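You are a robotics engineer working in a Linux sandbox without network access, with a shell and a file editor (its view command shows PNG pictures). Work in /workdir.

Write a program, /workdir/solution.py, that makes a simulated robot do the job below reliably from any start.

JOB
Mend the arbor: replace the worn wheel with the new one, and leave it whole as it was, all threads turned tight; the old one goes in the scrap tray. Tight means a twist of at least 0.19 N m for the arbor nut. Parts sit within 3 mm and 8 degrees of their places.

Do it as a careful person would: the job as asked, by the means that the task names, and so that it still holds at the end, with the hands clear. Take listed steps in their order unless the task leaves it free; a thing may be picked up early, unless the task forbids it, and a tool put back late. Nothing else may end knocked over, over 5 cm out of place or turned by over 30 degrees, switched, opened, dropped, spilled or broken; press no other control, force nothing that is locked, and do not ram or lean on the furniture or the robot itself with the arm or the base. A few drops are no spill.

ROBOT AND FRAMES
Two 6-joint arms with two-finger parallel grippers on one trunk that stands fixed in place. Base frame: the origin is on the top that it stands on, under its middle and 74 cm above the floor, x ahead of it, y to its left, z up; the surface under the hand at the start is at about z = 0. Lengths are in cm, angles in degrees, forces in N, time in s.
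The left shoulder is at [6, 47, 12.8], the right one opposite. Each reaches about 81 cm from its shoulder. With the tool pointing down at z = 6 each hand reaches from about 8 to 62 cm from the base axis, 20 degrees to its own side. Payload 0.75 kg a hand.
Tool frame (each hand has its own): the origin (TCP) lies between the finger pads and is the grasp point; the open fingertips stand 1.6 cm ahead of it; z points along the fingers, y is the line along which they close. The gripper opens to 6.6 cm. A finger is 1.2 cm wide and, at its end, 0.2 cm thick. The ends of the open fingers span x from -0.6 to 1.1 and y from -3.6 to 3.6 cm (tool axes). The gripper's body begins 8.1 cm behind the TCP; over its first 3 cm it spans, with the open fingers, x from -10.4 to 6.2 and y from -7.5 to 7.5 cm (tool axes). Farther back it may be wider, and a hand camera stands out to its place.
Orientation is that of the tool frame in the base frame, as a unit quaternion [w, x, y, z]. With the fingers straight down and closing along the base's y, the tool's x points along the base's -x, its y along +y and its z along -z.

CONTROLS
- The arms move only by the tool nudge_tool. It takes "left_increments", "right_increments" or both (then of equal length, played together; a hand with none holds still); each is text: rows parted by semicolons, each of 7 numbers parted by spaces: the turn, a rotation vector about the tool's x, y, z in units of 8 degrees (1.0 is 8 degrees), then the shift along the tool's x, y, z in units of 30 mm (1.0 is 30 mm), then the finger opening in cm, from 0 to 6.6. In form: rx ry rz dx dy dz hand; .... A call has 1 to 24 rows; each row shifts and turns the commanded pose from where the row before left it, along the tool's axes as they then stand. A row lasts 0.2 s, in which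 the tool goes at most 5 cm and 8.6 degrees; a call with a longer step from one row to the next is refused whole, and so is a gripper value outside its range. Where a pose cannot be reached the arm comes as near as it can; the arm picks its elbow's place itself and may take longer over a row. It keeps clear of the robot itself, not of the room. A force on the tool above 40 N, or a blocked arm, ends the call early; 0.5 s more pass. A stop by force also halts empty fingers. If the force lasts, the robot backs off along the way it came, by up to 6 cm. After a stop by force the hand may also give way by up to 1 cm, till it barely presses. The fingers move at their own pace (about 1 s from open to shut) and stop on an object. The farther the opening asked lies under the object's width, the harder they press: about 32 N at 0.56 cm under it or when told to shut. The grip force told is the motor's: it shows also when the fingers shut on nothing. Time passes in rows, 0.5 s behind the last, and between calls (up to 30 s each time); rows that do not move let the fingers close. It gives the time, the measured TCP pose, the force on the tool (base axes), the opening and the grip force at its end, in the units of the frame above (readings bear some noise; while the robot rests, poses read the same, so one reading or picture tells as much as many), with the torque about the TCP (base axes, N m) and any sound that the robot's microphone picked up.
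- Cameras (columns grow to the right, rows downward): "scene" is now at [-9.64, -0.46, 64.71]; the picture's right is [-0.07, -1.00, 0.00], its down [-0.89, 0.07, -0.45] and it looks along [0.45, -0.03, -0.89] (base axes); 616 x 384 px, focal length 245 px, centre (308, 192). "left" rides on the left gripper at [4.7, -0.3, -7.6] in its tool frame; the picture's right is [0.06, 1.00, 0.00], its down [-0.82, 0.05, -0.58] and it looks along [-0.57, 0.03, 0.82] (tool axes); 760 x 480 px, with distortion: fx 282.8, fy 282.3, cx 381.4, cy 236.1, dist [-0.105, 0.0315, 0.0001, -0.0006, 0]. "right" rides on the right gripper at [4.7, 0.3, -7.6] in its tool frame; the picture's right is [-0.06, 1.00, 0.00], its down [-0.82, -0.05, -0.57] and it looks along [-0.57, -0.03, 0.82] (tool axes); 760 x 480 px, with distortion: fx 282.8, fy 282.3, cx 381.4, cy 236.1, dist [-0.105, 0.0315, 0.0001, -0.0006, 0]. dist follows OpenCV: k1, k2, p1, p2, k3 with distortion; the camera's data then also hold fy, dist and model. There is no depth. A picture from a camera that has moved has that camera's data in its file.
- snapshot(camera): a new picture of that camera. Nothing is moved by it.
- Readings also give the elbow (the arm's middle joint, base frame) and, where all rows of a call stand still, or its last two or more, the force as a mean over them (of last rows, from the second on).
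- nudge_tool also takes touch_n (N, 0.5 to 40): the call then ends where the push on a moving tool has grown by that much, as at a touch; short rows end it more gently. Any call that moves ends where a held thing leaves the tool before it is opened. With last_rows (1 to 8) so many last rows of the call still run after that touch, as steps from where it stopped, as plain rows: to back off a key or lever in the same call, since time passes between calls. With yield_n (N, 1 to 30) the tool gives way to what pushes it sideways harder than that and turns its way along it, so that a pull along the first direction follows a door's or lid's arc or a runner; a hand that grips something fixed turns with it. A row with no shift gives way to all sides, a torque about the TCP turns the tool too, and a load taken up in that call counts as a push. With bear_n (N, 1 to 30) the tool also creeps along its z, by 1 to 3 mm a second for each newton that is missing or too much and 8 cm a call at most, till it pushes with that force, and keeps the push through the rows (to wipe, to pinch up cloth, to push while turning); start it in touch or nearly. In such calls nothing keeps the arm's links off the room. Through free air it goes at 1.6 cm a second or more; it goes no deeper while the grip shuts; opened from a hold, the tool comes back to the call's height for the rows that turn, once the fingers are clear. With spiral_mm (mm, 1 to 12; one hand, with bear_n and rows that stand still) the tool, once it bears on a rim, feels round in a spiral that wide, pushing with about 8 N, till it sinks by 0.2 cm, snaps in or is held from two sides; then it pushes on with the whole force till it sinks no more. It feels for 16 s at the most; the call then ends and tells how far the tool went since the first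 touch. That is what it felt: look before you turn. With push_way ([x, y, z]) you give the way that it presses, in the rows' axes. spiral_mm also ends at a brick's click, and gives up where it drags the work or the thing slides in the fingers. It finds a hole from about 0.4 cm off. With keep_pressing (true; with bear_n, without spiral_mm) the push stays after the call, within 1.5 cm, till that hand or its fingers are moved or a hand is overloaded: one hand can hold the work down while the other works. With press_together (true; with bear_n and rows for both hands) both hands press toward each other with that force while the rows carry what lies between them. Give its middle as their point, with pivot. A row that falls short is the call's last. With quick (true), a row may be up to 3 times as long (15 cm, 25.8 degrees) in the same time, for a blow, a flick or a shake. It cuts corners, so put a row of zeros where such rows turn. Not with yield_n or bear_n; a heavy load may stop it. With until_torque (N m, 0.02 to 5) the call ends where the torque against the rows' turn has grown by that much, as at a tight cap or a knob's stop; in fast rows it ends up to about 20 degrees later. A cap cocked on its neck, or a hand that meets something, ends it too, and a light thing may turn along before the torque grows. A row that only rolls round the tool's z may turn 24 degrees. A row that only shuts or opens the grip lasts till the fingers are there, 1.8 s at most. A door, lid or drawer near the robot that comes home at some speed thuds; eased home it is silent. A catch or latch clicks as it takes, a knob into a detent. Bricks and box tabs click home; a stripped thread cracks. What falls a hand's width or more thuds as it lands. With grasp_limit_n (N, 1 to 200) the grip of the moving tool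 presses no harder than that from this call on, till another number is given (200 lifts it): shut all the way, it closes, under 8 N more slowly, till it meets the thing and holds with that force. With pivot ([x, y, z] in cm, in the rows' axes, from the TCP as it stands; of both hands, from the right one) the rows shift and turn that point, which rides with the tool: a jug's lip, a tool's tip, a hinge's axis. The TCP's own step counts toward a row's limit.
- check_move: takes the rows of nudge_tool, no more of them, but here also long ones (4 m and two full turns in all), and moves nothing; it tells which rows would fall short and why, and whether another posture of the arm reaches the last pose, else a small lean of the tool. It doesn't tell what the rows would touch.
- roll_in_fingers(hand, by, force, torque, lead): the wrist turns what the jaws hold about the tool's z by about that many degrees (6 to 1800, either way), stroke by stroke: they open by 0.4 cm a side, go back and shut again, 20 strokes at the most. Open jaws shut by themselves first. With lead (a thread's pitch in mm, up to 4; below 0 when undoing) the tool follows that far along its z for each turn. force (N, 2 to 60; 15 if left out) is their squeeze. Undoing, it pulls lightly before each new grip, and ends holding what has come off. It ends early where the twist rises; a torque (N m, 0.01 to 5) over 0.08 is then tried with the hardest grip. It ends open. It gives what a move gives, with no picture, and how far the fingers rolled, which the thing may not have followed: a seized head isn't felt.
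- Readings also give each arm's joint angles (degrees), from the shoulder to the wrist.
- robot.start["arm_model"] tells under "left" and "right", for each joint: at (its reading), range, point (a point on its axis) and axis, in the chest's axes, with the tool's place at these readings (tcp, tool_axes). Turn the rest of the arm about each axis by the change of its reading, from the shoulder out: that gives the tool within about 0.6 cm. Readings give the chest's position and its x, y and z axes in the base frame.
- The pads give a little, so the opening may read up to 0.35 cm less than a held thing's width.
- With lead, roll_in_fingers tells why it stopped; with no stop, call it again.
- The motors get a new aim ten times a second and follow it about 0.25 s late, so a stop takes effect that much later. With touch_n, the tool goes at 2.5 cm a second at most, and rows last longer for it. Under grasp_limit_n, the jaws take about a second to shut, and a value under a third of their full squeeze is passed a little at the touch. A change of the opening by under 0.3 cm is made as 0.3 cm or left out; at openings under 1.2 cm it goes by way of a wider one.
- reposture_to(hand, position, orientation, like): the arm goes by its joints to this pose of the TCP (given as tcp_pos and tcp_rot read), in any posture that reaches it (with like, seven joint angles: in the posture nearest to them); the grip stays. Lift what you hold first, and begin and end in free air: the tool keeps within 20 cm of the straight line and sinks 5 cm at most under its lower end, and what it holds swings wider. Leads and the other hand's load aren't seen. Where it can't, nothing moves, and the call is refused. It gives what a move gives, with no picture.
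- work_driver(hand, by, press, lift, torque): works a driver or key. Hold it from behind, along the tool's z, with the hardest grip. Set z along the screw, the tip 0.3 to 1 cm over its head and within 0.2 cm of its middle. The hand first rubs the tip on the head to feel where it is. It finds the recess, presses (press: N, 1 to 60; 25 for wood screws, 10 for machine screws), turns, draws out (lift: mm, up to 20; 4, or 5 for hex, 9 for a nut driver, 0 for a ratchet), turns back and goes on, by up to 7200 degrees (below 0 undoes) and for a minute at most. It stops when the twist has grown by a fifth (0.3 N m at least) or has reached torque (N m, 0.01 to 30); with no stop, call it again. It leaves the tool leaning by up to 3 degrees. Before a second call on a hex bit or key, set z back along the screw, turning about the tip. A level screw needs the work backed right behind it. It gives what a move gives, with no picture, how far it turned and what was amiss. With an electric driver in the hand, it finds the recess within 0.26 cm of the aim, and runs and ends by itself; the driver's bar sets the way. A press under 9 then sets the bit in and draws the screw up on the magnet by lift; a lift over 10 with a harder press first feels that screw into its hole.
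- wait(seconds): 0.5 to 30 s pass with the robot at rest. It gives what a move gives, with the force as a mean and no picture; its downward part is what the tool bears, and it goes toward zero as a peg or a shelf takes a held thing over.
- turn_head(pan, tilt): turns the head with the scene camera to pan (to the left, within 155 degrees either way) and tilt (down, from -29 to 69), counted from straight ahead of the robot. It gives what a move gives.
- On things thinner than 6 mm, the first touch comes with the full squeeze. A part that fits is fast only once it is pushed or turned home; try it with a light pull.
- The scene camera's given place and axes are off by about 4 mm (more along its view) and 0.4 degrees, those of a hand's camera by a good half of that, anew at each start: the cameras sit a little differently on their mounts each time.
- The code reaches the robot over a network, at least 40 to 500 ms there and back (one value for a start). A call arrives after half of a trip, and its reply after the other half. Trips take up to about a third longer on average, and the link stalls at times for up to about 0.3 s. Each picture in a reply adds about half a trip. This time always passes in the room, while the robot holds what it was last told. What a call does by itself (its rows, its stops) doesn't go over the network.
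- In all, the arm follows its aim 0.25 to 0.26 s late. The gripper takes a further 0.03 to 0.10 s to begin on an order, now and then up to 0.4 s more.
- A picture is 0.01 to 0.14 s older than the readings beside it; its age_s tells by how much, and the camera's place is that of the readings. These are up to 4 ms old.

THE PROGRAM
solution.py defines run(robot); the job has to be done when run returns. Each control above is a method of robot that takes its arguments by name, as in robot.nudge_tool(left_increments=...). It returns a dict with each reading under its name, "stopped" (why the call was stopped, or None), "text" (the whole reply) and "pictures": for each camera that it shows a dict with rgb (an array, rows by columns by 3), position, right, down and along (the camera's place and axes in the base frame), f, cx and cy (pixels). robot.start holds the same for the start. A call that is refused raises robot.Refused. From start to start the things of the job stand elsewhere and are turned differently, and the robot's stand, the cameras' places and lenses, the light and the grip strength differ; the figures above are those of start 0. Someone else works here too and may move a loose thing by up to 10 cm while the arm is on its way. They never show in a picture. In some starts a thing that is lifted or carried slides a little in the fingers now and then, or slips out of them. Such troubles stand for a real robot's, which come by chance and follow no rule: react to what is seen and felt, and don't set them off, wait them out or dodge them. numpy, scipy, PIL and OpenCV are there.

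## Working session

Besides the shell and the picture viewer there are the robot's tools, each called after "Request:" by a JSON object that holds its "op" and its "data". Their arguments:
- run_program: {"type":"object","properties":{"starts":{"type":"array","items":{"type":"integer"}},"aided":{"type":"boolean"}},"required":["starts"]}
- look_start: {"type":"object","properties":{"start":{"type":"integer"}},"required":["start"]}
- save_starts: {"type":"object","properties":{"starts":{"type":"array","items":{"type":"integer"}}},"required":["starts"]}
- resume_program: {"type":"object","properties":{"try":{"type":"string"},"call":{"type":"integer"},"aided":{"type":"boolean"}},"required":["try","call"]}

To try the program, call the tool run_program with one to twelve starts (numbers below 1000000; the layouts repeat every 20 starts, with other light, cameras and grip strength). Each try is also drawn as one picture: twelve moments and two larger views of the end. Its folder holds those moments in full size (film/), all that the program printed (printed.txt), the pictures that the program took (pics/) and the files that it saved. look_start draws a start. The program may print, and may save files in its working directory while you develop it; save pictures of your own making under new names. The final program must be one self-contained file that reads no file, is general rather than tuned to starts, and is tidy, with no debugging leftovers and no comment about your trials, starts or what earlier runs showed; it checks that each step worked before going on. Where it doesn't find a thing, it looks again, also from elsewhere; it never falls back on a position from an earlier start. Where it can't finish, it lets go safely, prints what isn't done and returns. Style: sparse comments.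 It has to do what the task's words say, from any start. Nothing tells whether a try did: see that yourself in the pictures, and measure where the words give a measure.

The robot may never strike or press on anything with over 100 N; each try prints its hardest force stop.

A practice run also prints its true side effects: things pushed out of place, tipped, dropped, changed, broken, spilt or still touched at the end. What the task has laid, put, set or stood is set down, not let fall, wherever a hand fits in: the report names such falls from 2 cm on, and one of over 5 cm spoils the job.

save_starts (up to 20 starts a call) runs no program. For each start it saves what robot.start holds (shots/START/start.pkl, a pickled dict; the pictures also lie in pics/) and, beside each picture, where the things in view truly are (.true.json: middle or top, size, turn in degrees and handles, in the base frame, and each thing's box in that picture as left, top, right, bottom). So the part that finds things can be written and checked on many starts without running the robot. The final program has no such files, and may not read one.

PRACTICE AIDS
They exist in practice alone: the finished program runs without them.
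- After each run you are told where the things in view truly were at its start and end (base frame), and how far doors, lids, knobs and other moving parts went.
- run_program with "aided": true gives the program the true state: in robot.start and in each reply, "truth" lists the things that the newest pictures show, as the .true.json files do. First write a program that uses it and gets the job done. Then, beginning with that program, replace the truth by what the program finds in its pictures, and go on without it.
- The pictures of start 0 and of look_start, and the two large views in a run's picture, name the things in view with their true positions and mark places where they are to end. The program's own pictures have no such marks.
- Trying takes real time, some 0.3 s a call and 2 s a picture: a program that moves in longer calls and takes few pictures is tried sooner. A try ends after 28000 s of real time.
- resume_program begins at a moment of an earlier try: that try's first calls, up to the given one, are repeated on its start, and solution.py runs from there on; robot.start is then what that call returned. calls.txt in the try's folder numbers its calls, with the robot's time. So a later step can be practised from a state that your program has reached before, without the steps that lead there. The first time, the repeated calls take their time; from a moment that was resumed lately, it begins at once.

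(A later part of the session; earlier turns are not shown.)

```bash
cd /workdir; for s in 2 9 13 7 1; do echo == $s; grep -v "^ *!!" runs/022_start$s/debug.txt | grep "again\|search\|nut_lifts\|turn_home\|press_cap\|heard\|tray_place\|height_on" | cut -c1-150; done
```

```text
== 2
      >> #23 heard: pop
    nut_lifts  -> False #117 t161 [-0.03 -0.08 13.16] z [0.5 0. ] yaw 84 F [ 5.1 -7.8  0.2] T [0.3, 0.16, -0.02] w 3.55 g 32.5
    nut_lifts  -> False #124 t171 [-0.01 -0.09 13.32] z [0.1 0.3] yaw 85 F [ 2.6 -8.3 -2.9] T [-0.25, -0.02, 0.0] w 3.56 g 29.7
    nut_lifts  -> False #132 t182 [-0.06 -0.01 13.02] z [-0.2  0.1] yaw 85 F [  5.6 -14.8   0.1] T [-0.07, 0.11, 0.02] w 3.55 g 32.7
the nut left the fingers; trying again
      height_on_shaft L11 nut 1.14
    nut_lifts  -> False #160 t216 [-0.06  0.02 13.81] z [-0.2 -0.2] yaw 86 F [ 2.1 -4.1 -4.3] T [-0.16, -0.17, 0.01] w 3.55 g 32.6
    nut_lifts  -> False #168 t227 [-0.03 -0.05 13.21] z [ 0.2 -0. ] yaw 85 F [  4.6 -11.9  -0.1] T [0.2, 0.11, -0.01] w 3.62 g 32.3
    nut_lifts  -> False #176 t239 [-0.04 -0.07 13.28] z [-0.3  0.4] yaw 86 F [ 4.3 -7.6 -1.8] T [-0.21, -0.15, -0.03] w 3.56 g 30.7
    nut_lifts  -> True #185 t252 [-0.06  0.02 14.02] z [ 0.3 -0.1] yaw 85 F [ 1.5 -3.  -6.6] T [-0.2, -0.12, -0.01] w 3.62 g 32.5
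      tray_place L26 [0.  1.8 0. ] -90 lean -24
      height_on_shaft L32 new wheel 0.07
      height_on_shaft L36 spacer 0.08
the blue wheel left the fingers; trying again
      height_on_shaft L39 blue wheel None
      height_on_shaft L40 blue wheel None
    search blue wheel #339 t468 [-5.9  13.3   6.54] z [ 0.1 -0.3] yaw 76 F [ 0.4 -1.1  2.5] T [0.17, 0.1, 0.02] w 6.6 g 0.0
    search blue wheel #367 t526 [-5.75 13.38  4.96] z [ 8.9 -7.8] yaw -41 F [ 0.6 -0.8  4.2] T [0.14, 0.13, 0.04] w 6.6 g 0.0
      >> #396 the left tool went since the first touch: [0.02, -0.07, -1.95] / stopped in row 2 (left hand): it sank and bears again, or is held from 
      height_on_shaft L64 blue wheel 0.04
      height_on_shaft L68 flange 0.24
    turn_home  -> True #532 t786 [ 0.01 -0.09 12.67] z [ 0.2 -0.4] yaw -5 F [-4.1  5.8 -2.9] T [-0.17, -0.06, 0.61] w 3.56 g 27.9
      height_on_shaft L72 nut 0.07
      >> #555 heard: snap / stopped in row 19 (left hand): touch
    press_cap  #555 t815 [-0.08 -0.05 13.88] z [ 0.5 -1.2] yaw -0 F [ 2.4 -4.4  4.6] T [0.3, 0.08, -0.04] w 1.9 g 32.3
      height_on_shaft L76 cap 0.09
== 9
    search new wheel #18 t24 [10.24  1.93  5.11] z [-11.5  -3.4] yaw -165 F [ 1.4 -2.   2.4] T [0.17, 0.03, -0.02] w 6.6 g 0.1
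      >> #30 heard: pop
    nut_lifts  -> False #133 t199 [-0.01  0.02 13.27] z [-0.4  0.1] yaw 85 F [ 1.5 -1.4  0. ] T [0.06, -0.1, -0.03] w 3.71 g 32.0
    nut_lifts  -> False #139 t210 [-0.03  0.08 13.02] z [-0.1  0.1] yaw 86 F [ 3.4 -5.3  2.7] T [0.29, -0.03, -0.04] w 3.71 g 32.2
    nut_lifts  -> False #147 t222 [-0.02  0.05 12.96] z [-0.1  0.8] yaw 85 F [-0.9  0.7 -3.3] T [-0.09, 0.03, -0.06] w 3.71 g 33.1
    nut_lifts  -> False #155 t234 [-0.07  0.   12.87] z [-0.1  0.3] yaw 86 F [ 3.9 -6.1 -6.1] T [-0.21, -0.17, -0.02] w 3.71 g 32.2
    nut_lifts  -> False #163 t246 [-0.02  0.   13.37] z [0.  0.4] yaw 85 F [ 2.2 -3.4 -4.4] T [-0.01, 0.06, 0.01] w 3.67 g 32.0
the nut left the fingers; trying again
      height_on_shaft L14 nut 1.1
the nut left the fingers; trying again
      height_on_shaft L17 nut 1.1
    nut_lifts  -> False #213 t309 [ 0.04  0.89 13.46] z [-0.6  1.6] yaw 85 F [-1.3  3.5  0. ] T [-0.17, -0.11, 0.04] w 3.54 g 30.0
    nut_lifts  -> True #222 t322 [-0.01  0.05 13.91] z [-0.2  0.3] yaw 85 F [ 0.2 -3.  -7.3] T [-0.17, -0.04, 0.04] w 3.71 g 32.3
      tray_place L32 [0.  1.8 0. ] -90 lean -24
      height_on_shaft L41 new wheel 0.04
      height_on_shaft L45 spacer 0.11
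      >> #389 the left tool went since the first touch: [-0.07, 0.18, -2.29] / stopped in row 2 (left hand): it sank and bears again, or is held from 
      height_on_shaft L49 blue wheel 0.02
      height_on_shaft L53 flange 0.16
    turn_home  -> True #526 t803 [-0.13  0.07 12.52] z [-0.3 -0.4] yaw -18 F [-2.3  3.9 -1.3] T [-0.14, -0.15, 0.6] w 3.57 g 27.3
      height_on_shaft L57 nut 0.04
      >> #547 the left tool went since the first touch: [-0.08, 0.0, -0.74] / stopped in row 2 (left hand): it sank and bears again, or is held from t
      >> #549 heard: snap / stopped in row 16 (left hand): touch
    press_cap  #549 t837 [-0.08  0.06 13.5 ] z [ 0.2 -0.8] yaw -0 F [-2.3  5.6 -5.8] T [-0.16, -0.27, 0.01] w 1.87 g 32.8
      height_on_shaft L61 cap 0.07
== 13
      >> #21 heard: pop
    nut_lifts  -> False #116 t211 [-0.01  0.08 13.3 ] z [0.7 0.4] yaw 85 F [ 1.2 -2.1 -5.9] T [-0.14, 0.0, -0.01] w 3.56 g 31.5
    nut_lifts  -> True #125 t227 [-0.04 -0.01 14.18] z [0.1 0.1] yaw 85 F [ 2.4 -7.1 -7.8] T [-0.25, -0.05, 0.04] w 3.56 g 31.7
      tray_place L23 [0.  0.6 0. ] -90 lean -9
      height_on_shaft L31 new wheel 0.06
      height_on_shaft L35 spacer 0.09
      height_on_shaft L39 blue wheel 0.02
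      height_on_shaft L43 flange 0.18
      >> #317 the left tool went since the first touch: [-0.03, 0.06, -1.49] / stopped in row 2 (left hand): it sank and bears again, or is held from 
    turn_home  -> True #395 t736 [-0.02 -0.02 12.43] z [0.3 0.1] yaw -17 F [-0.9  0.2  0.4] T [0.12, 0.03, 0.57] w 3.56 g 30.0
      height_on_shaft L47 nut 0.08
      >> #413 heard: snap / stopped in row 19 (left hand): touch
    press_cap  #413 t769 [ 0.    0.02 13.49] z [-0.  -0.2] yaw 0 F [-1.7  2.7 -5.6] T [-0.37, -0.14, 0.02] w 1.87 g 32.9
      height_on_shaft L51 cap 0.1
== 7
      >> #20 heard: pop
    nut_lifts  -> True #123 t179 [-0.03  0.04 14.33] z [ 0.1 -0.2] yaw 85 F [-0.6 -4.2 -5.8] T [-0.16, -0.1, 0.0] w 3.7 g 33.2
      tray_place L23 [0.  1.2 0. ] -90 lean -9
      height_on_shaft L29 new wheel 0.06
      height_on_shaft L33 spacer 0.08
      height_on_shaft L37 blue wheel 0.03
      height_on_shaft L41 flange 0.15
    turn_home  -> True #363 t592 [-0.14 -0.23 12.57] z [-0.6 -1.1] yaw -124 F [-0.7 -3.3  5.1] T [0.19, 0.05, 0.49] w 3.55 g 29.4
      height_on_shaft L45 nut 0.12
      >> #384 heard: snap / stopped in row 20 (left hand): touch
    press_cap  #384 t626 [-0.09 -0.06 13.47] z [ 0.2 -0.9] yaw -0 F [ 0.7 -1.3  0.9] T [0.2, 0.14, 0.03] w 1.89 g 32.8
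      height_on_shaft L49 cap 0.11
== 1
      >> #19 heard: pop
    nut_lifts  -> False #121 t166 [ 0.01  0.06 13.2 ] z [0.2 0.4] yaw 85 F [ 2.4 -4.6 -1.2] T [0.33, 0.12, -0.01] w 3.71 g 32.2
    nut_lifts  -> False #129 t178 [ 0.01  0.05 13.14] z [0.  0.4] yaw 85 F [ 1.8 -4.9 -1.7] T [0.08, 0.04, -0.04] w 3.63 g 32.6
    nut_lifts  -> False #137 t189 [-0.    0.15 13.19] z [-0.2  0.3] yaw 86 F [ 3.1 -5.   0.3] T [0.28, 0.15, -0.03] w 3.55 g 32.1
    nut_lifts  -> False #145 t200 [-0.1  -0.   13.26] z [-0.  -0.1] yaw 85 F [  5.4 -16.6  -0.7] T [0.16, 0.04, 0.04] w 3.55 g 31.9
    nut_lifts  -> False #153 t212 [-0.01  0.02 13.33] z [0.4 0.3] yaw 85 F [ 2.1 -3.5 -2.3] T [0.18, 0.12, -0.01] w 3.55 g 32.0
    nut_lifts  -> True #162 t225 [-0.1   0.01 13.96] z [ 0.  -0.2] yaw 85 F [ 0.8 -0.6 -6. ] T [-0.23, -0.17, -0.01] w 3.55 g 31.0
      tray_place L23 [0.  2.4 0. ] -90 lean -18
      height_on_shaft L29 new wheel 0.05
      height_on_shaft L33 spacer 0.08
      height_on_shaft L37 blue wheel 0.02
      >> #326 the left tool went since the first touch: [-0.11, 0.17, -0.99] / stopped in row 2 (left hand): it sank and bears again, or is held from 
      height_on_shaft L41 flange 0.07
      >> #348 the left tool went since the first touch: [-0.02, 0.03, -1.51] / stopped in row 2 (left hand): it sank and bears again, or is held from 
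    turn_home  -> True #430 t642 [ 0.01 -0.04 12.56] z [ 0.2 -0.3] yaw 33 F [ 1.8 -5.8 -0.3] T [0.46, 0.18, 0.47] w 3.59 g 28.1
      height_on_shaft L45 nut 0.15
      >> #452 the left tool went since the first touch: [-0.02, 0.06, -0.09] / heard: snap / stopped in row 2 (left hand): it sank and bears again, or
    press_cap  #455 t680 [ 0.04 -0.1  13.51] z [ 0.5 -1.7] yaw -0 F [-2.8  6.  25.7] T [0.29, 0.19, -0.03] w 1.87 g 33.4
      height_on_shaft L49 cap 0.07
```

```bash
cd /workdir && wc -l dev/*.py && cat dev/core.py
```

```text
    46 dev/base.py
    18 dev/cam.py
   543 dev/core.py
    78 dev/dbg.py
    24 dev/ds.py
    31 dev/e1.py
    34 dev/e2.py
     8 dev/ed.py
    21 dev/find.py
    21 dev/fing.py
   683 dev/job.py
    29 dev/load.py
    18 dev/mont.py
   162 dev/parts.py
    13 dev/plot.py
    65 dev/t1.py
    43 dev/t2.py
    35 dev/t3.py
    19 dev/t4.py
    29 dev/t5.py
    18 dev/t6.py
     8 dev/t7.py
    70 dev/t8.py
    70 dev/t8b.py
    53 dev/vis0.py
    10 dev/x.py
    10 dev/x_full.py
  2159 total
from functools import partial

import numpy as np
import cv2
from scipy.ndimage import maximum_filter1d
from scipy.optimize import least_squares
from scipy.spatial.transform import Rotation

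UP = np.array([0.0, 0.0, 1.0])
DOWN = np.diag([-1.0, 1.0, -1.0])
OPEN = 6.6
TIP = 1.6
PAD = np.array([0.3, 0.0, 0.0])
FINGER_EDGES = (((-0.223, 0.026, 1.25), (-1.377, 0.343, -1.95), 24, (-1, 0, 0)),
                ((0.953, 0.295, 1.25), (1.588, 1.755, -2.0), 24, (1, 0, 0)),
                ((0.15, 0, TIP), (0.8, 0, TIP), 12, (0, 0, 1)))

PLATE = (5.51, 6.51, 1.45)
BOLTS = [(4.355 * a, 5.355 * b) for a in (-1, 1) for b in (-1, 1)]
SHOULDER, SHAFT_TOP = 9.9, 13.0
TRAY, TRAY_FLOOR = (6, 7, 2.8), 0.4


class Trouble(Exception):
    """The job can't go on."""


class Miss(Trouble):
    """A step has failed and can be tried again."""


# ---------------------------------------------------------------- geometry

def unit(v):
    return v / (np.linalg.norm(v, axis=-1, keepdims=True) + 1e-12)


def turn(vec):
    return cv2.Rodrigues(np.asarray(vec, float))[0]


def turn_of(R):
    return Rotation.from_matrix(R).as_rotvec()


def yawed(degrees):
    return turn(np.radians(degrees) * UP)


def pose(R, p):
    T = np.eye(4)
    T[:3, :3], T[:3, 3] = R, p
    return T


def leaning(yaw, lean):
    """The rotation that leans the vertical by so many degrees toward that yaw."""
    return yawed(yaw) @ turn([0, np.radians(lean), 0])


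def bearing(v):
    return np.degrees(np.arctan2(v[1], v[0]))


def tilt_of(axis):
    return np.degrees(np.arccos(np.clip(axis[2], -1, 1)))


def over(place, z, yaw=0, lean=0):
    """The tool's pose with the fingers down and the middle of their pads over the place."""
    return pose(leaning(yaw, lean) @ DOWN, (place[0], place[1], z)) @ shift(*-PAD)


def yaw_of(T):
    return np.degrees(np.arctan2(-T[0, 1], T[1, 1]))


def shift(x, y, z):
    return pose(np.eye(3), (x, y, z))


def lifted(T, by):
    return shift(0, 0, by) @ T


def inv(T):
    return pose(T[:3, :3].T, -T[:3, :3].T @ T[:3, 3])


def apply(T, P):
    return np.asarray(P, float) @ T[:3, :3].T + T[:3, 3]


def twist(x, centre):
    R = turn(x[3:6])
    return pose(R, centre - R @ centre + x[:3])


def gap(A, B):
    """Shift and rotation vector that lead from pose B to pose A."""
    return np.r_[A[:3, 3] - B[:3, 3], turn_of(A[:3, :3] @ B[:3, :3].T)]


def between(A, B, t):
    """A pose of the tool on its way from A to B, on which its yaw doesn't pass through 180 degrees."""
    a, b = yaw_of(A), yaw_of(B)
    Ra, Rb = yawed(-a) @ A[:3, :3], yawed(-b) @ B[:3, :3]
    return pose(yawed(a + t * (b - a)) @ turn(t * turn_of(Rb @ Ra.T)) @ Ra, A[:3, 3] + t * (B[:3, 3] - A[:3, 3]))


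def compass(n):
    a = np.linspace(0, 2 * np.pi, n, endpoint=False)
    return np.c_[np.cos(a), np.sin(a), 0 * a]


def square_up(M):
    u, _, v = np.linalg.svd(np.asarray(M, float))
    return u @ v


# ---------------------------------------------------------------- pictures

def sample(image, uv):
    flat = uv.reshape(len(uv), -1, 2).astype(np.float32)
    out = cv2.remap(image, flat[..., 0], flat[..., 1], cv2.INTER_LINEAR, borderMode=cv2.BORDER_REPLICATE)
    return out.reshape(uv.shape[:-1] + image.shape[2:])


class View:
    """A white-balanced picture with its lens and its camera's pose."""

    def __init__(self, pic):
        rgb = np.asarray(pic['rgb'], np.float32)
        self.size = np.array(rgb.shape[1::-1])
        self.f = np.array([pic['f'], pic.get('fy', pic['f'])])
        self.c = np.array([pic['cx'], pic['cy']])
        self.dist = np.array(pic.get('dist', np.zeros(5)), float)
        self.given = pose(square_up(np.array([pic['right'], pic['down'], pic['along']]).T), pic['position'])
        self.camera = self.given
        px = cv2.blur(rgb, (5, 5))[:len(rgb) * 2 // 3:4, ::4].reshape(-1, 3)
        px = px[px.min(1) >= np.percentile(px.min(1), 55)]
        self.rgb = rgb / np.maximum(np.median(px, 0), 1)
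        self.glare = (rgb.max(2) > 245) & (self.rgb.min(2) > 0.85)
        self.blocked = np.zeros(rgb.shape[:2], np.uint8)
        self.maps = {}

    def project(self, Q):
        z = np.maximum(Q[..., 2], 1e-2)
        x, y = np.clip(Q[..., 0] / z, -4, 4), np.clip(Q[..., 1] / z, -4, 4)
        k1, k2, p1, p2, k3 = self.dist
        r2 = x * x + y * y
        k = 1 + r2 * (k1 + r2 * (k2 + r2 * k3))
        return self.c + self.f * np.stack([x * k + 2 * p1 * x * y + p2 * (r2 + 2 * x * x),
                                           y * k + 2 * p2 * x * y + p1 * (r2 + 2 * y * y)], -1)

    def pixel(self, P):
        return self.project(apply(inv(self.camera), P))

    def free(self, uv):
        inside = ((uv > 3) & (uv < self.size - 4)).all(-1)
        at = np.clip(np.rint(uv), 0, self.size - 1).astype(int)
        return inside & (self.blocked[at[..., 1], at[..., 0]] == 0)

    def block(self, Q, margin):
        """Marks what a convex thing, given in the camera's axes, hides."""
        hull = cv2.convexHull(np.int32(self.project(Q)))
        cv2.fillConvexPoly(self.blocked, hull, 1)
        cv2.polylines(self.blocked, [hull], True, 1, 2 * margin)

    def edge_field(self):
        """Per pixel, the direction of an edge as a vector of twice its angle, up to 1 long."""
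        if 'edges' not in self.maps:
            soft = cv2.GaussianBlur(np.sqrt(self.rgb + 0.02), (0, 0), 1.3)
            dv, du = np.gradient(soft, axis=(0, 1))
            field = np.dstack([(du * du - dv * dv).sum(2), (2 * du * dv).sum(2)])
            field /= np.linalg.norm(field, axis=2, keepdims=True) + 0.012 ** 2
            self.maps['edges'] = cv2.GaussianBlur(field, (0, 0), 0.8)
        return self.maps['edges']

    def colour(self, name):
        """Per pixel, from 0 to 1, how much it has that colour."""
        if name not in self.maps:
            soft = cv2.GaussianBlur(self.rgb, (0, 0), 0.9)
            total = soft.sum(2)
            r, g, b = np.moveaxis(soft, 2, 0) / (total + 0.1)
            value = {
                'green': lambda: (g - np.maximum(r, b)) / 0.05,
                'bolt': lambda: 1 - (g - np.maximum(r, b)) / 0.05,
                'blue': lambda: np.minimum((b - r - 0.05) / 0.1, (b - g - 0.01) / 0.05),
                'yellow': lambda: np.minimum(r - b - 0.08, (g - b - 0.06) * 2) / 0.15,
                'red': lambda: (r - g - 0.04) / 0.1,
                'pink': lambda: np.minimum(r - g - 0.07, (b - g + 0.005) * 3) / 0.05,
                'maroon': lambda: np.minimum(np.minimum(r - g - 0.015, 0.13 - r + g), (b - g + 0.01) * 1.5) / 0.02,
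                'grey': lambda: (0.09 - np.ptp([r, g, b], axis=0)) / 0.04,
                'black': lambda: np.minimum(self.colour('grey'), (2.6 - total) / 0.6),
                'dark': lambda: 1.25 - total / 2.2,
            }[name]()
            self.maps[name] = np.clip(value, 0, 1).astype(np.float32)
        return self.maps[name]


class Drum:
    """An upright cylinder of a model. Without a colour it only hides others.

    A shiny one, seen from above, mirrors what it stands on, so that only its top face shows."""

    def __init__(self, colour, radius, low, high, at=(0, 0), shiny=False):
        self.colour, self.radius, self.low, self.high, self.shiny = colour, radius, low, high, shiny
        self.at = np.array([at[0], at[1], 0.0])

    def corners(self):
        ring = self.at + self.radius * compass(24)
        return np.vstack([ring + self.low * UP, ring + self.high * UP])

    def outline(self, eye):
        """Points of the outline seen from eye, with tangents and outward directions."""
        out = compass(int(np.clip(self.radius * 26, 12, 60)))
        along = np.cross(UP, out)
        e = (eye - self.at) * [1, 1, 0]
        facing = (out @ e > self.radius) & ~(self.shiny & (abs(unit(eye - self.high * UP)[2]) > 0.7))
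        pieces = []
        for z, sign in ((self.high, 1), (self.low, -1)):
            m = facing != (sign * (eye[2] - z) > 0)
            pieces.append((self.at + self.radius * out[m] + z * UP, along[m], out[m] + sign * 0.3 * UP))
        n = int((self.high - self.low) * np.linalg.norm(e) / np.linalg.norm(eye - self.high * UP) / 0.2)
        if n and np.linalg.norm(e) > 1.05 * self.radius:
            z = self.low + (np.arange(n) + 0.5) / n * (self.high - self.low)
            for sign in (-1, 1):
                side = turn(sign * np.arccos(self.radius / np.linalg.norm(e)) * UP) @ unit(e)
                pieces.append((self.at + self.radius * side + z[:, None] * UP, np.tile(UP, (n, 1)), np.tile(side, (n, 1))))
        return [np.vstack(c) for c in zip(*pieces)]

    def hides(self, P, eye):
        d = P - eye
        dz = np.where(abs(d[:, 2]) < 1e-6, 1e-6, d[:, 2])
        lo, hi = np.clip(np.sort([(self.low - eye[2]) / dz, (self.high - eye[2]) / dz], 0), 0, 0.99)
        e = (self.at - eye)[:2]
        t = np.clip(d[:, :2] @ e / ((d[:, :2] ** 2).sum(1) + 1e-9), lo, hi)
        return (hi > lo) & (np.linalg.norm(t[:, None] * d[:, :2] - e, axis=1) < self.radius + 0.12)


class Circle(Drum):
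    """An edge on a face that looks up (1) or down (-1)."""

    def __init__(self, radius, z, face=1):
        super().__init__('steel', radius, z, z)
        self.face = face

    def outline(self, eye):
        out = compass(int(np.clip(self.radius * 26, 18, 50)) * (self.face * unit(eye - self.high * UP)[2] > 0.25))
        return self.radius * out + self.high * UP, np.cross(UP, out), out

    def hides(self, P, eye):
        return np.zeros(len(P), bool)


class Slab:
    """A box that stands on the origin of a model."""

    def __init__(self, colour, half_x, half_y, height):
        self.colour, self.half, self.height = colour, (half_x, half_y), height

    def outline(self, eye):
        pieces = []
        for axis in (0, 1):
            along = np.eye(3)[1 - axis]
            s = np.arange(0.8 - self.half[1 - axis], self.half[1 - axis] - 0.7, 0.35)
            for out in (np.eye(3)[axis], -np.eye(3)[axis]):
                z = 0 if eye @ out > self.half[axis] else self.height
                pieces.append((self.half[axis] * out + s[:, None] * along + z * UP,
                               np.tile(along, (len(s), 1)), np.tile(out, (len(s), 1))))
        return [np.vstack(c) for c in zip(*pieces)]

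    def hides(self, P, eye):
        return np.zeros(len(P), bool)


def contour(view, T, model):
    """The model's visible outline: colours, points, pixels and outward normals. T leads from model to camera."""
    eye = inv(T)[:3, 3]
    pieces = []
    for solid in model:
        if solid.colour:
            P, along, out = solid.outline(eye)
            seen = np.ones(len(P), bool)
            for other in model:
                if other is not solid:
                    seen &= ~other.hides(P, eye)
            pieces.append((np.full(seen.sum(), solid.colour, object), P[seen], along[seen], out[seen]))
    names, P, along, out = [np.concatenate(c) for c in zip(*pieces)]
    uv = view.project(apply(T, P))
    normal = unit(view.project(apply(T, P + 0.01 * along)) - uv)[:, ::-1] * [1, -1]
    normal *= np.sign(((view.project(apply(T, P + 0.01 * out)) - uv) * normal).sum(1))[:, None]
    seen = view.free(uv) & (apply(T, P)[:, 2] > 1)
    return names[seen], P[seen], uv[seen], normal[seen]


def find_edges(view, names, uv, normal, reach):
    """How far along each normal the edge lies; NaN where there is none."""
    s = np.arange(-reach - 1, reach + 1.01, 0.25)
    grid = (uv[:, None, None] + s[:, None, None] * normal[:, None, None]
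            + np.linspace(-1.5, 1.5, 4)[:, None] * (normal[:, ::-1] * [1, -1])[:, None, None])
    profile = sample(view.rgb, grid).mean(2)
    score = np.linalg.norm(profile[:, :-8] - profile[:, 8:], axis=2) / 0.05
    s = s[4:-4]
    if reach > 2.5:
        for name in set(names) - {'steel'}:
            profile = sample(view.colour(name), grid[names == name]).mean(2)
            score[names == name] = (profile[:, :-8] - profile[:, 8:]) / 0.08
        score = score * np.exp(-0.35 * (s / reach) ** 2)
    best = score.argmax(1)
    return np.where((score.max(1) > 1) & (best > 0) & (best < len(s) - 1), s[best], np.nan)


def fit_model(view, T, model, centre, spread, reaches, edges=contour):
    """Moves the model, by about spread (cm, degrees) around centre, onto the picture's edges.

    Gives the new transform, the share of the outline that lies on an edge, and the number of such points."""
    spread = np.r_[spread[:3], np.radians(spread[3:])]
    x, start, hits = np.zeros(6), T, np.zeros(0, bool)
    for reach in reaches:
        names, P, uv, normal = edges(view, T, model)
        if len(P) < 8:
            return start, 0.0, 0
        d = find_edges(view, names, uv, normal, reach)
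        ok = np.isfinite(d)
        aim = uv[ok] + d[ok, None] * normal[ok]

        def miss(y):
            return ((view.project(apply(start @ twist(y, centre), P[ok])) - aim) * normal[ok]).sum(1)

        scale = max(0.6, reach / 4)
        for _ in range(4):
            r = miss(x)
            J = np.array([miss(x + e) - r for e in 1e-4 * np.eye(6)]).T / 1e-4
            w = 0.25 / (1 + (r / scale) ** 2) / scale ** 2
            x = x - np.linalg.solve(J.T @ (w[:, None] * J) + np.diag(spread ** -2), J.T @ (w * r) + x / spread ** 2)
        T = start @ twist(x, centre)
        hits = np.zeros(len(P), bool)
        hits[ok] = abs(miss(x)) < 1.0
    return T, hits.mean(), hits.sum()


def best_shift(view, T, model, reach, edges=contour):
    """The shift in the picture that best lays the model's outline on its colours."""
    names, _, uv, normal = edges(view, T, model)
    steps = np.arange(-reach, reach + 1, 2.0)
    shifts = np.stack(np.meshgrid(steps, steps), -1).reshape(-1, 1, 2)
    score = np.zeros(len(shifts))
    for name in set(names) - {'bolt', 'steel'}:
        m = names == name
        for depth in (2.5, 6):
            score += (sample(view.colour(name), uv[m] - depth * normal[m] + shifts)
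                      - sample(view.colour(name), uv[m] + depth * normal[m] + shifts)).sum(1)
    return shifts[score.argmax(), 0]


def finger_edges(view, T, opening):
    """The fingers' outline, in the form that contour gives. T leads from tool to camera."""
    P, along, out = [], [], []
    for side in (-1, 1):
        for a, b, n, o in FINGER_EDGES:
            a, b = (np.array([a, b]) + [0, opening / 2, 0]) * [1, side, 1]
            P.append(np.linspace(a, b, n))
            along.append(np.tile(b - a, (n, 1)))
            out.append(np.tile(o, (n, 1)))
    P, along, out = np.vstack(P), np.vstack(along), np.vstack(out)
    uv = view.project(apply(T, P))
    normal = unit(view.project(apply(T, P + 0.01 * along)) - uv)[:, ::-1] * [1, -1]
    normal *= np.sign(((view.project(apply(T, P + 0.01 * out)) - uv) * normal).sum(1))[:, None]
    return np.full(len(P), 'dark', object), P, uv, normal


def block_fingers(view, T, opening):
    for side in (-1, 1):
        face = [(-0.1, 0, TIP), (0.9, 0, TIP), (0.9, 0.2, TIP), (-2.6, 0.6, -5.5), (2.2, 3.2, -5.5), (1.6, 9, -5.5), (-2, 9, -5.5)]
        view.block(apply(T, (np.array(face) + [0, opening / 2, 0]) * [1, side, 1]), 4)


# ---------------------------------------------------------------- an arm

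class Hand:
    """One arm. Poses are the tool's true ones: the readings, corrected by what its camera has shown."""

    PLAY = np.radians([0.18, 0.55, 0.42, 0.25, 0.25, 0.2])

    def __init__(self, robot, side):
        self.robot, self.side = robot, side
        start = robot.start
        model = start['arm_model'][side]
        chest = pose(square_up(np.array(start['chest axes']).T), start['chest position'])
        self.joints = [i for i, a in enumerate(model['axis']) if np.any(a)]
        self.points = apply(chest, model['point'])[self.joints]
        self.axes = unit(np.array(model['axis'], float)[self.joints]) @ chest[:3, :3].T
        self.home_q = np.radians(model['at'])[self.joints]
        self.range = np.radians(model['range'])[self.joints]
        self.home = chest @ pose(square_up(np.array(model['tool_axes']).T), model['tcp'])
        self.slack = np.zeros(6)
        self.take(start)
        self.opening = min(self.width, OPEN)
        self.given_mount = inv(self.chain(self.q)[0]) @ View(start['pictures'][side]).given
        self.mount = self.given_mount
        self.errors = np.zeros(11)
        self.local = np.zeros(6)
        self.sightings = []

    def chain(self, q):
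        T, columns = np.eye(4), []
        for angle, point, axis in zip(q - self.home_q, self.points, self.axes):
            columns.append((apply(T, point), T[:3, :3] @ axis))
            T = T @ twist(np.r_[0, 0, 0, axis * angle], point)
        T = T @ self.home
        points, axes = map(np.array, zip(*columns))
        return T, np.vstack([np.cross(axes, T[:3, 3] - points).T, axes.T])

    def modelled(self, q, errors):
        """Errors: the joints' offsets, a shift of the base, and the sag of shoulder and elbow with the reach."""
        reach = (np.linalg.norm((self.chain(q)[0][:3, 3] - self.points[0])[:2]) - 40) / 20
        T, J = self.chain(q + errors[:6] + reach * np.r_[0, errors[9:], 0, 0, 0])
        return shift(*errors[6:9]) @ T, J

    def true_at(self, q):
        T, J = self.modelled(q, self.errors)
        return pose(turn(self.local[3:]) @ T[:3, :3], T[:3, 3] + self.local[:3]), J

    @staticmethod
    def solve(forward, T, q):
        weight = np.array([1, 1, 1, 20, 20, 20])
        for _ in range(30):
            now, J = forward(q)
            miss, J = gap(T, now) * weight, J * weight[:, None]
            if abs(miss).max() < 0.003:
                return q, True
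            step = np.linalg.solve(J.T @ J + 0.05 * np.eye(6), J.T @ miss)
            q = q + step / max(1, abs(step).max() / 0.3)
        return q, False

    def reaches(self, T):
        q, ok = self.solve(self.true_at, T, self.home_q)
        return ok and (q > self.range[:, 0] + [0.1, 0.1, 0.3, 0.1, 0.1, 0.1]).all() and (q < self.range[:, 1] - 0.1).all()

    def take(self, reply):
        self.reply = reply
        w, x, y, z = reply[self.side + '_tcp_rot']
        read = pose(Rotation.from_quat([x, y, z, w]).as_matrix(), reply[self.side + '_tcp_pos'])
        self.q = self.solve(self.chain, read, np.radians(reply[self.side + '_joint angles'])[self.joints])[0]
        self.width = reply[self.side + '_width']
        self.force = np.array(reply[self.side + '_contact_force'])

    @property
    def tool(self):
        return self.true_at(self.q)[0]

    def look(self):
        view = View(self.robot.snapshot(camera=self.side)['pictures'][self.side])
        view.camera = self.tool @ self.mount
        block_fingers(view, inv(self.mount), self.width)
        return view

    def find_mount(self, view):
        """Finds where the camera really sits, from the open fingers in its picture. Tells whether that worked."""
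        T = inv(self.given_mount)
        du, dv = best_shift(view, T, self.width, 16, finger_edges)
        T = shift(du * 10 / view.f[0], dv * 10 / view.f[1], 0) @ T
        T, share, _ = fit_model(view, T, self.width, self.given_mount[:3, 3], [0.6, 0.6, 0.6, 0.1, 0.1, 0.1],
                                (14, 10, 7, 5, 3, 2, 2), finger_edges)
        if share > 0.6:
            self.mount = inv(T)
        return share > 0.6

    def sighted(self, camera, learn):
        """Takes in the camera's true pose as a picture has shown it."""
        if learn:
            self.sightings.append((self.q, camera))
            spread = np.r_[np.radians([3, 3, 3, 5, 5, 4]), 0.5, 0.5, 0.4, np.radians([0.5, 0.5])]
            noise = np.r_[[0.05] * 3, np.radians([0.15] * 3)]
            self.errors = spread * least_squares(lambda x: np.r_[np.concatenate(
                [gap(c @ inv(self.mount), self.modelled(q, x * spread)[0]) / noise for q, c in self.sightings]), x],
                self.errors / spread, max_nfev=6).x
        self.local = gap(camera @ inv(self.mount), self.modelled(self.q, self.errors)[0])

    def send(self, rows, **options):
        text = '; '.join(' '.join('%.4f' % v for v in row) for row in rows)
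        self.take(self.robot.nudge_tool(**{self.side + '_increments': text}, **options))
        return self.reply['stopped']

    def follow(self, poses, **options):
        """One row for each pose. Every joint is led ahead by its play, so that friction doesn't hold it back."""
        poses = list(poses)
        while poses:
            q, slack, rows = self.q, self.slack, []
            before = self.chain(q + slack)[0]
            while poses and len(rows) < 24:
                after, ok = self.solve(self.true_at, poses[0], q)
                if not ok:
                    raise Trouble('a place is out of reach')
                lead = np.clip(slack + 12 * (after - q), -self.PLAY, self.PLAY)
                aim = self.chain(after + lead)[0]
                step = inv(before) @ aim
                row = np.r_[np.degrees(turn_of(step[:3, :3])) / 8, step[:3, 3] / 3, self.opening]
                if np.linalg.norm(row[:3]) > 1.06 or np.linalg.norm(row[3:6]) > 1.6:
                    poses.insert(0, between(self.true_at(q)[0], poses[0], 0.5))
                    continue
                q, slack, before = after, lead, aim
                rows.append(row)
                poses.pop(0)
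            stopped = self.send(rows, **options)
            self.slack = np.zeros(6) if stopped else np.clip(q + slack - self.q, -self.PLAY, self.PLAY)
            if stopped:
                return stopped
        return None

    @staticmethod
    def way(*targets, at, step):
        poses = []
        for T in targets:
            angle = max(np.degrees(np.linalg.norm(gap(T, at)[3:])), abs(yaw_of(T) - yaw_of(at)))
            n = int(max(np.linalg.norm(gap(T, at)[:3]) / step, angle / 7)) + 1
            poses += [between(at, T, i / n) for i in range(1, n + 1)]
            at = T
        return poses

    def move(self, *targets, step=2.5, **options):
        return self.follow(self.way(*targets, at=self.tool, step=step), **options)

    def settle(self, T, within=0.06, tries=5):
        for _ in range(tries):
            d = gap(T, self.tool)
            if np.linalg.norm(d[:2]) < within and abs(d[2]) < 2 * within and np.linalg.norm(d[3:5]) < 0.1 * within:
                return True
            self.move(T)
        return False

    def grip(self, opening, **options):
        self.opening = opening
        return self.send([[0, 0, 0, 0, 0, 0, opening]], **options)

    def roll(self, yaw, step=22, rest=0, **options):
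        """Turns the upright tool about the middle of the pads to that yaw."""
        by = yaw_of(self.tool) - yaw
        n = min(int(abs(by) / step) + 1, 24 - rest)
        rows = [[0, 0, by / n / 8, 0, 0, 0, self.opening]] * n + [[0, 0, 0, 0, 0, 0, self.opening]] * rest
        return self.send(rows, pivot=PAD.tolist(), **options)
```

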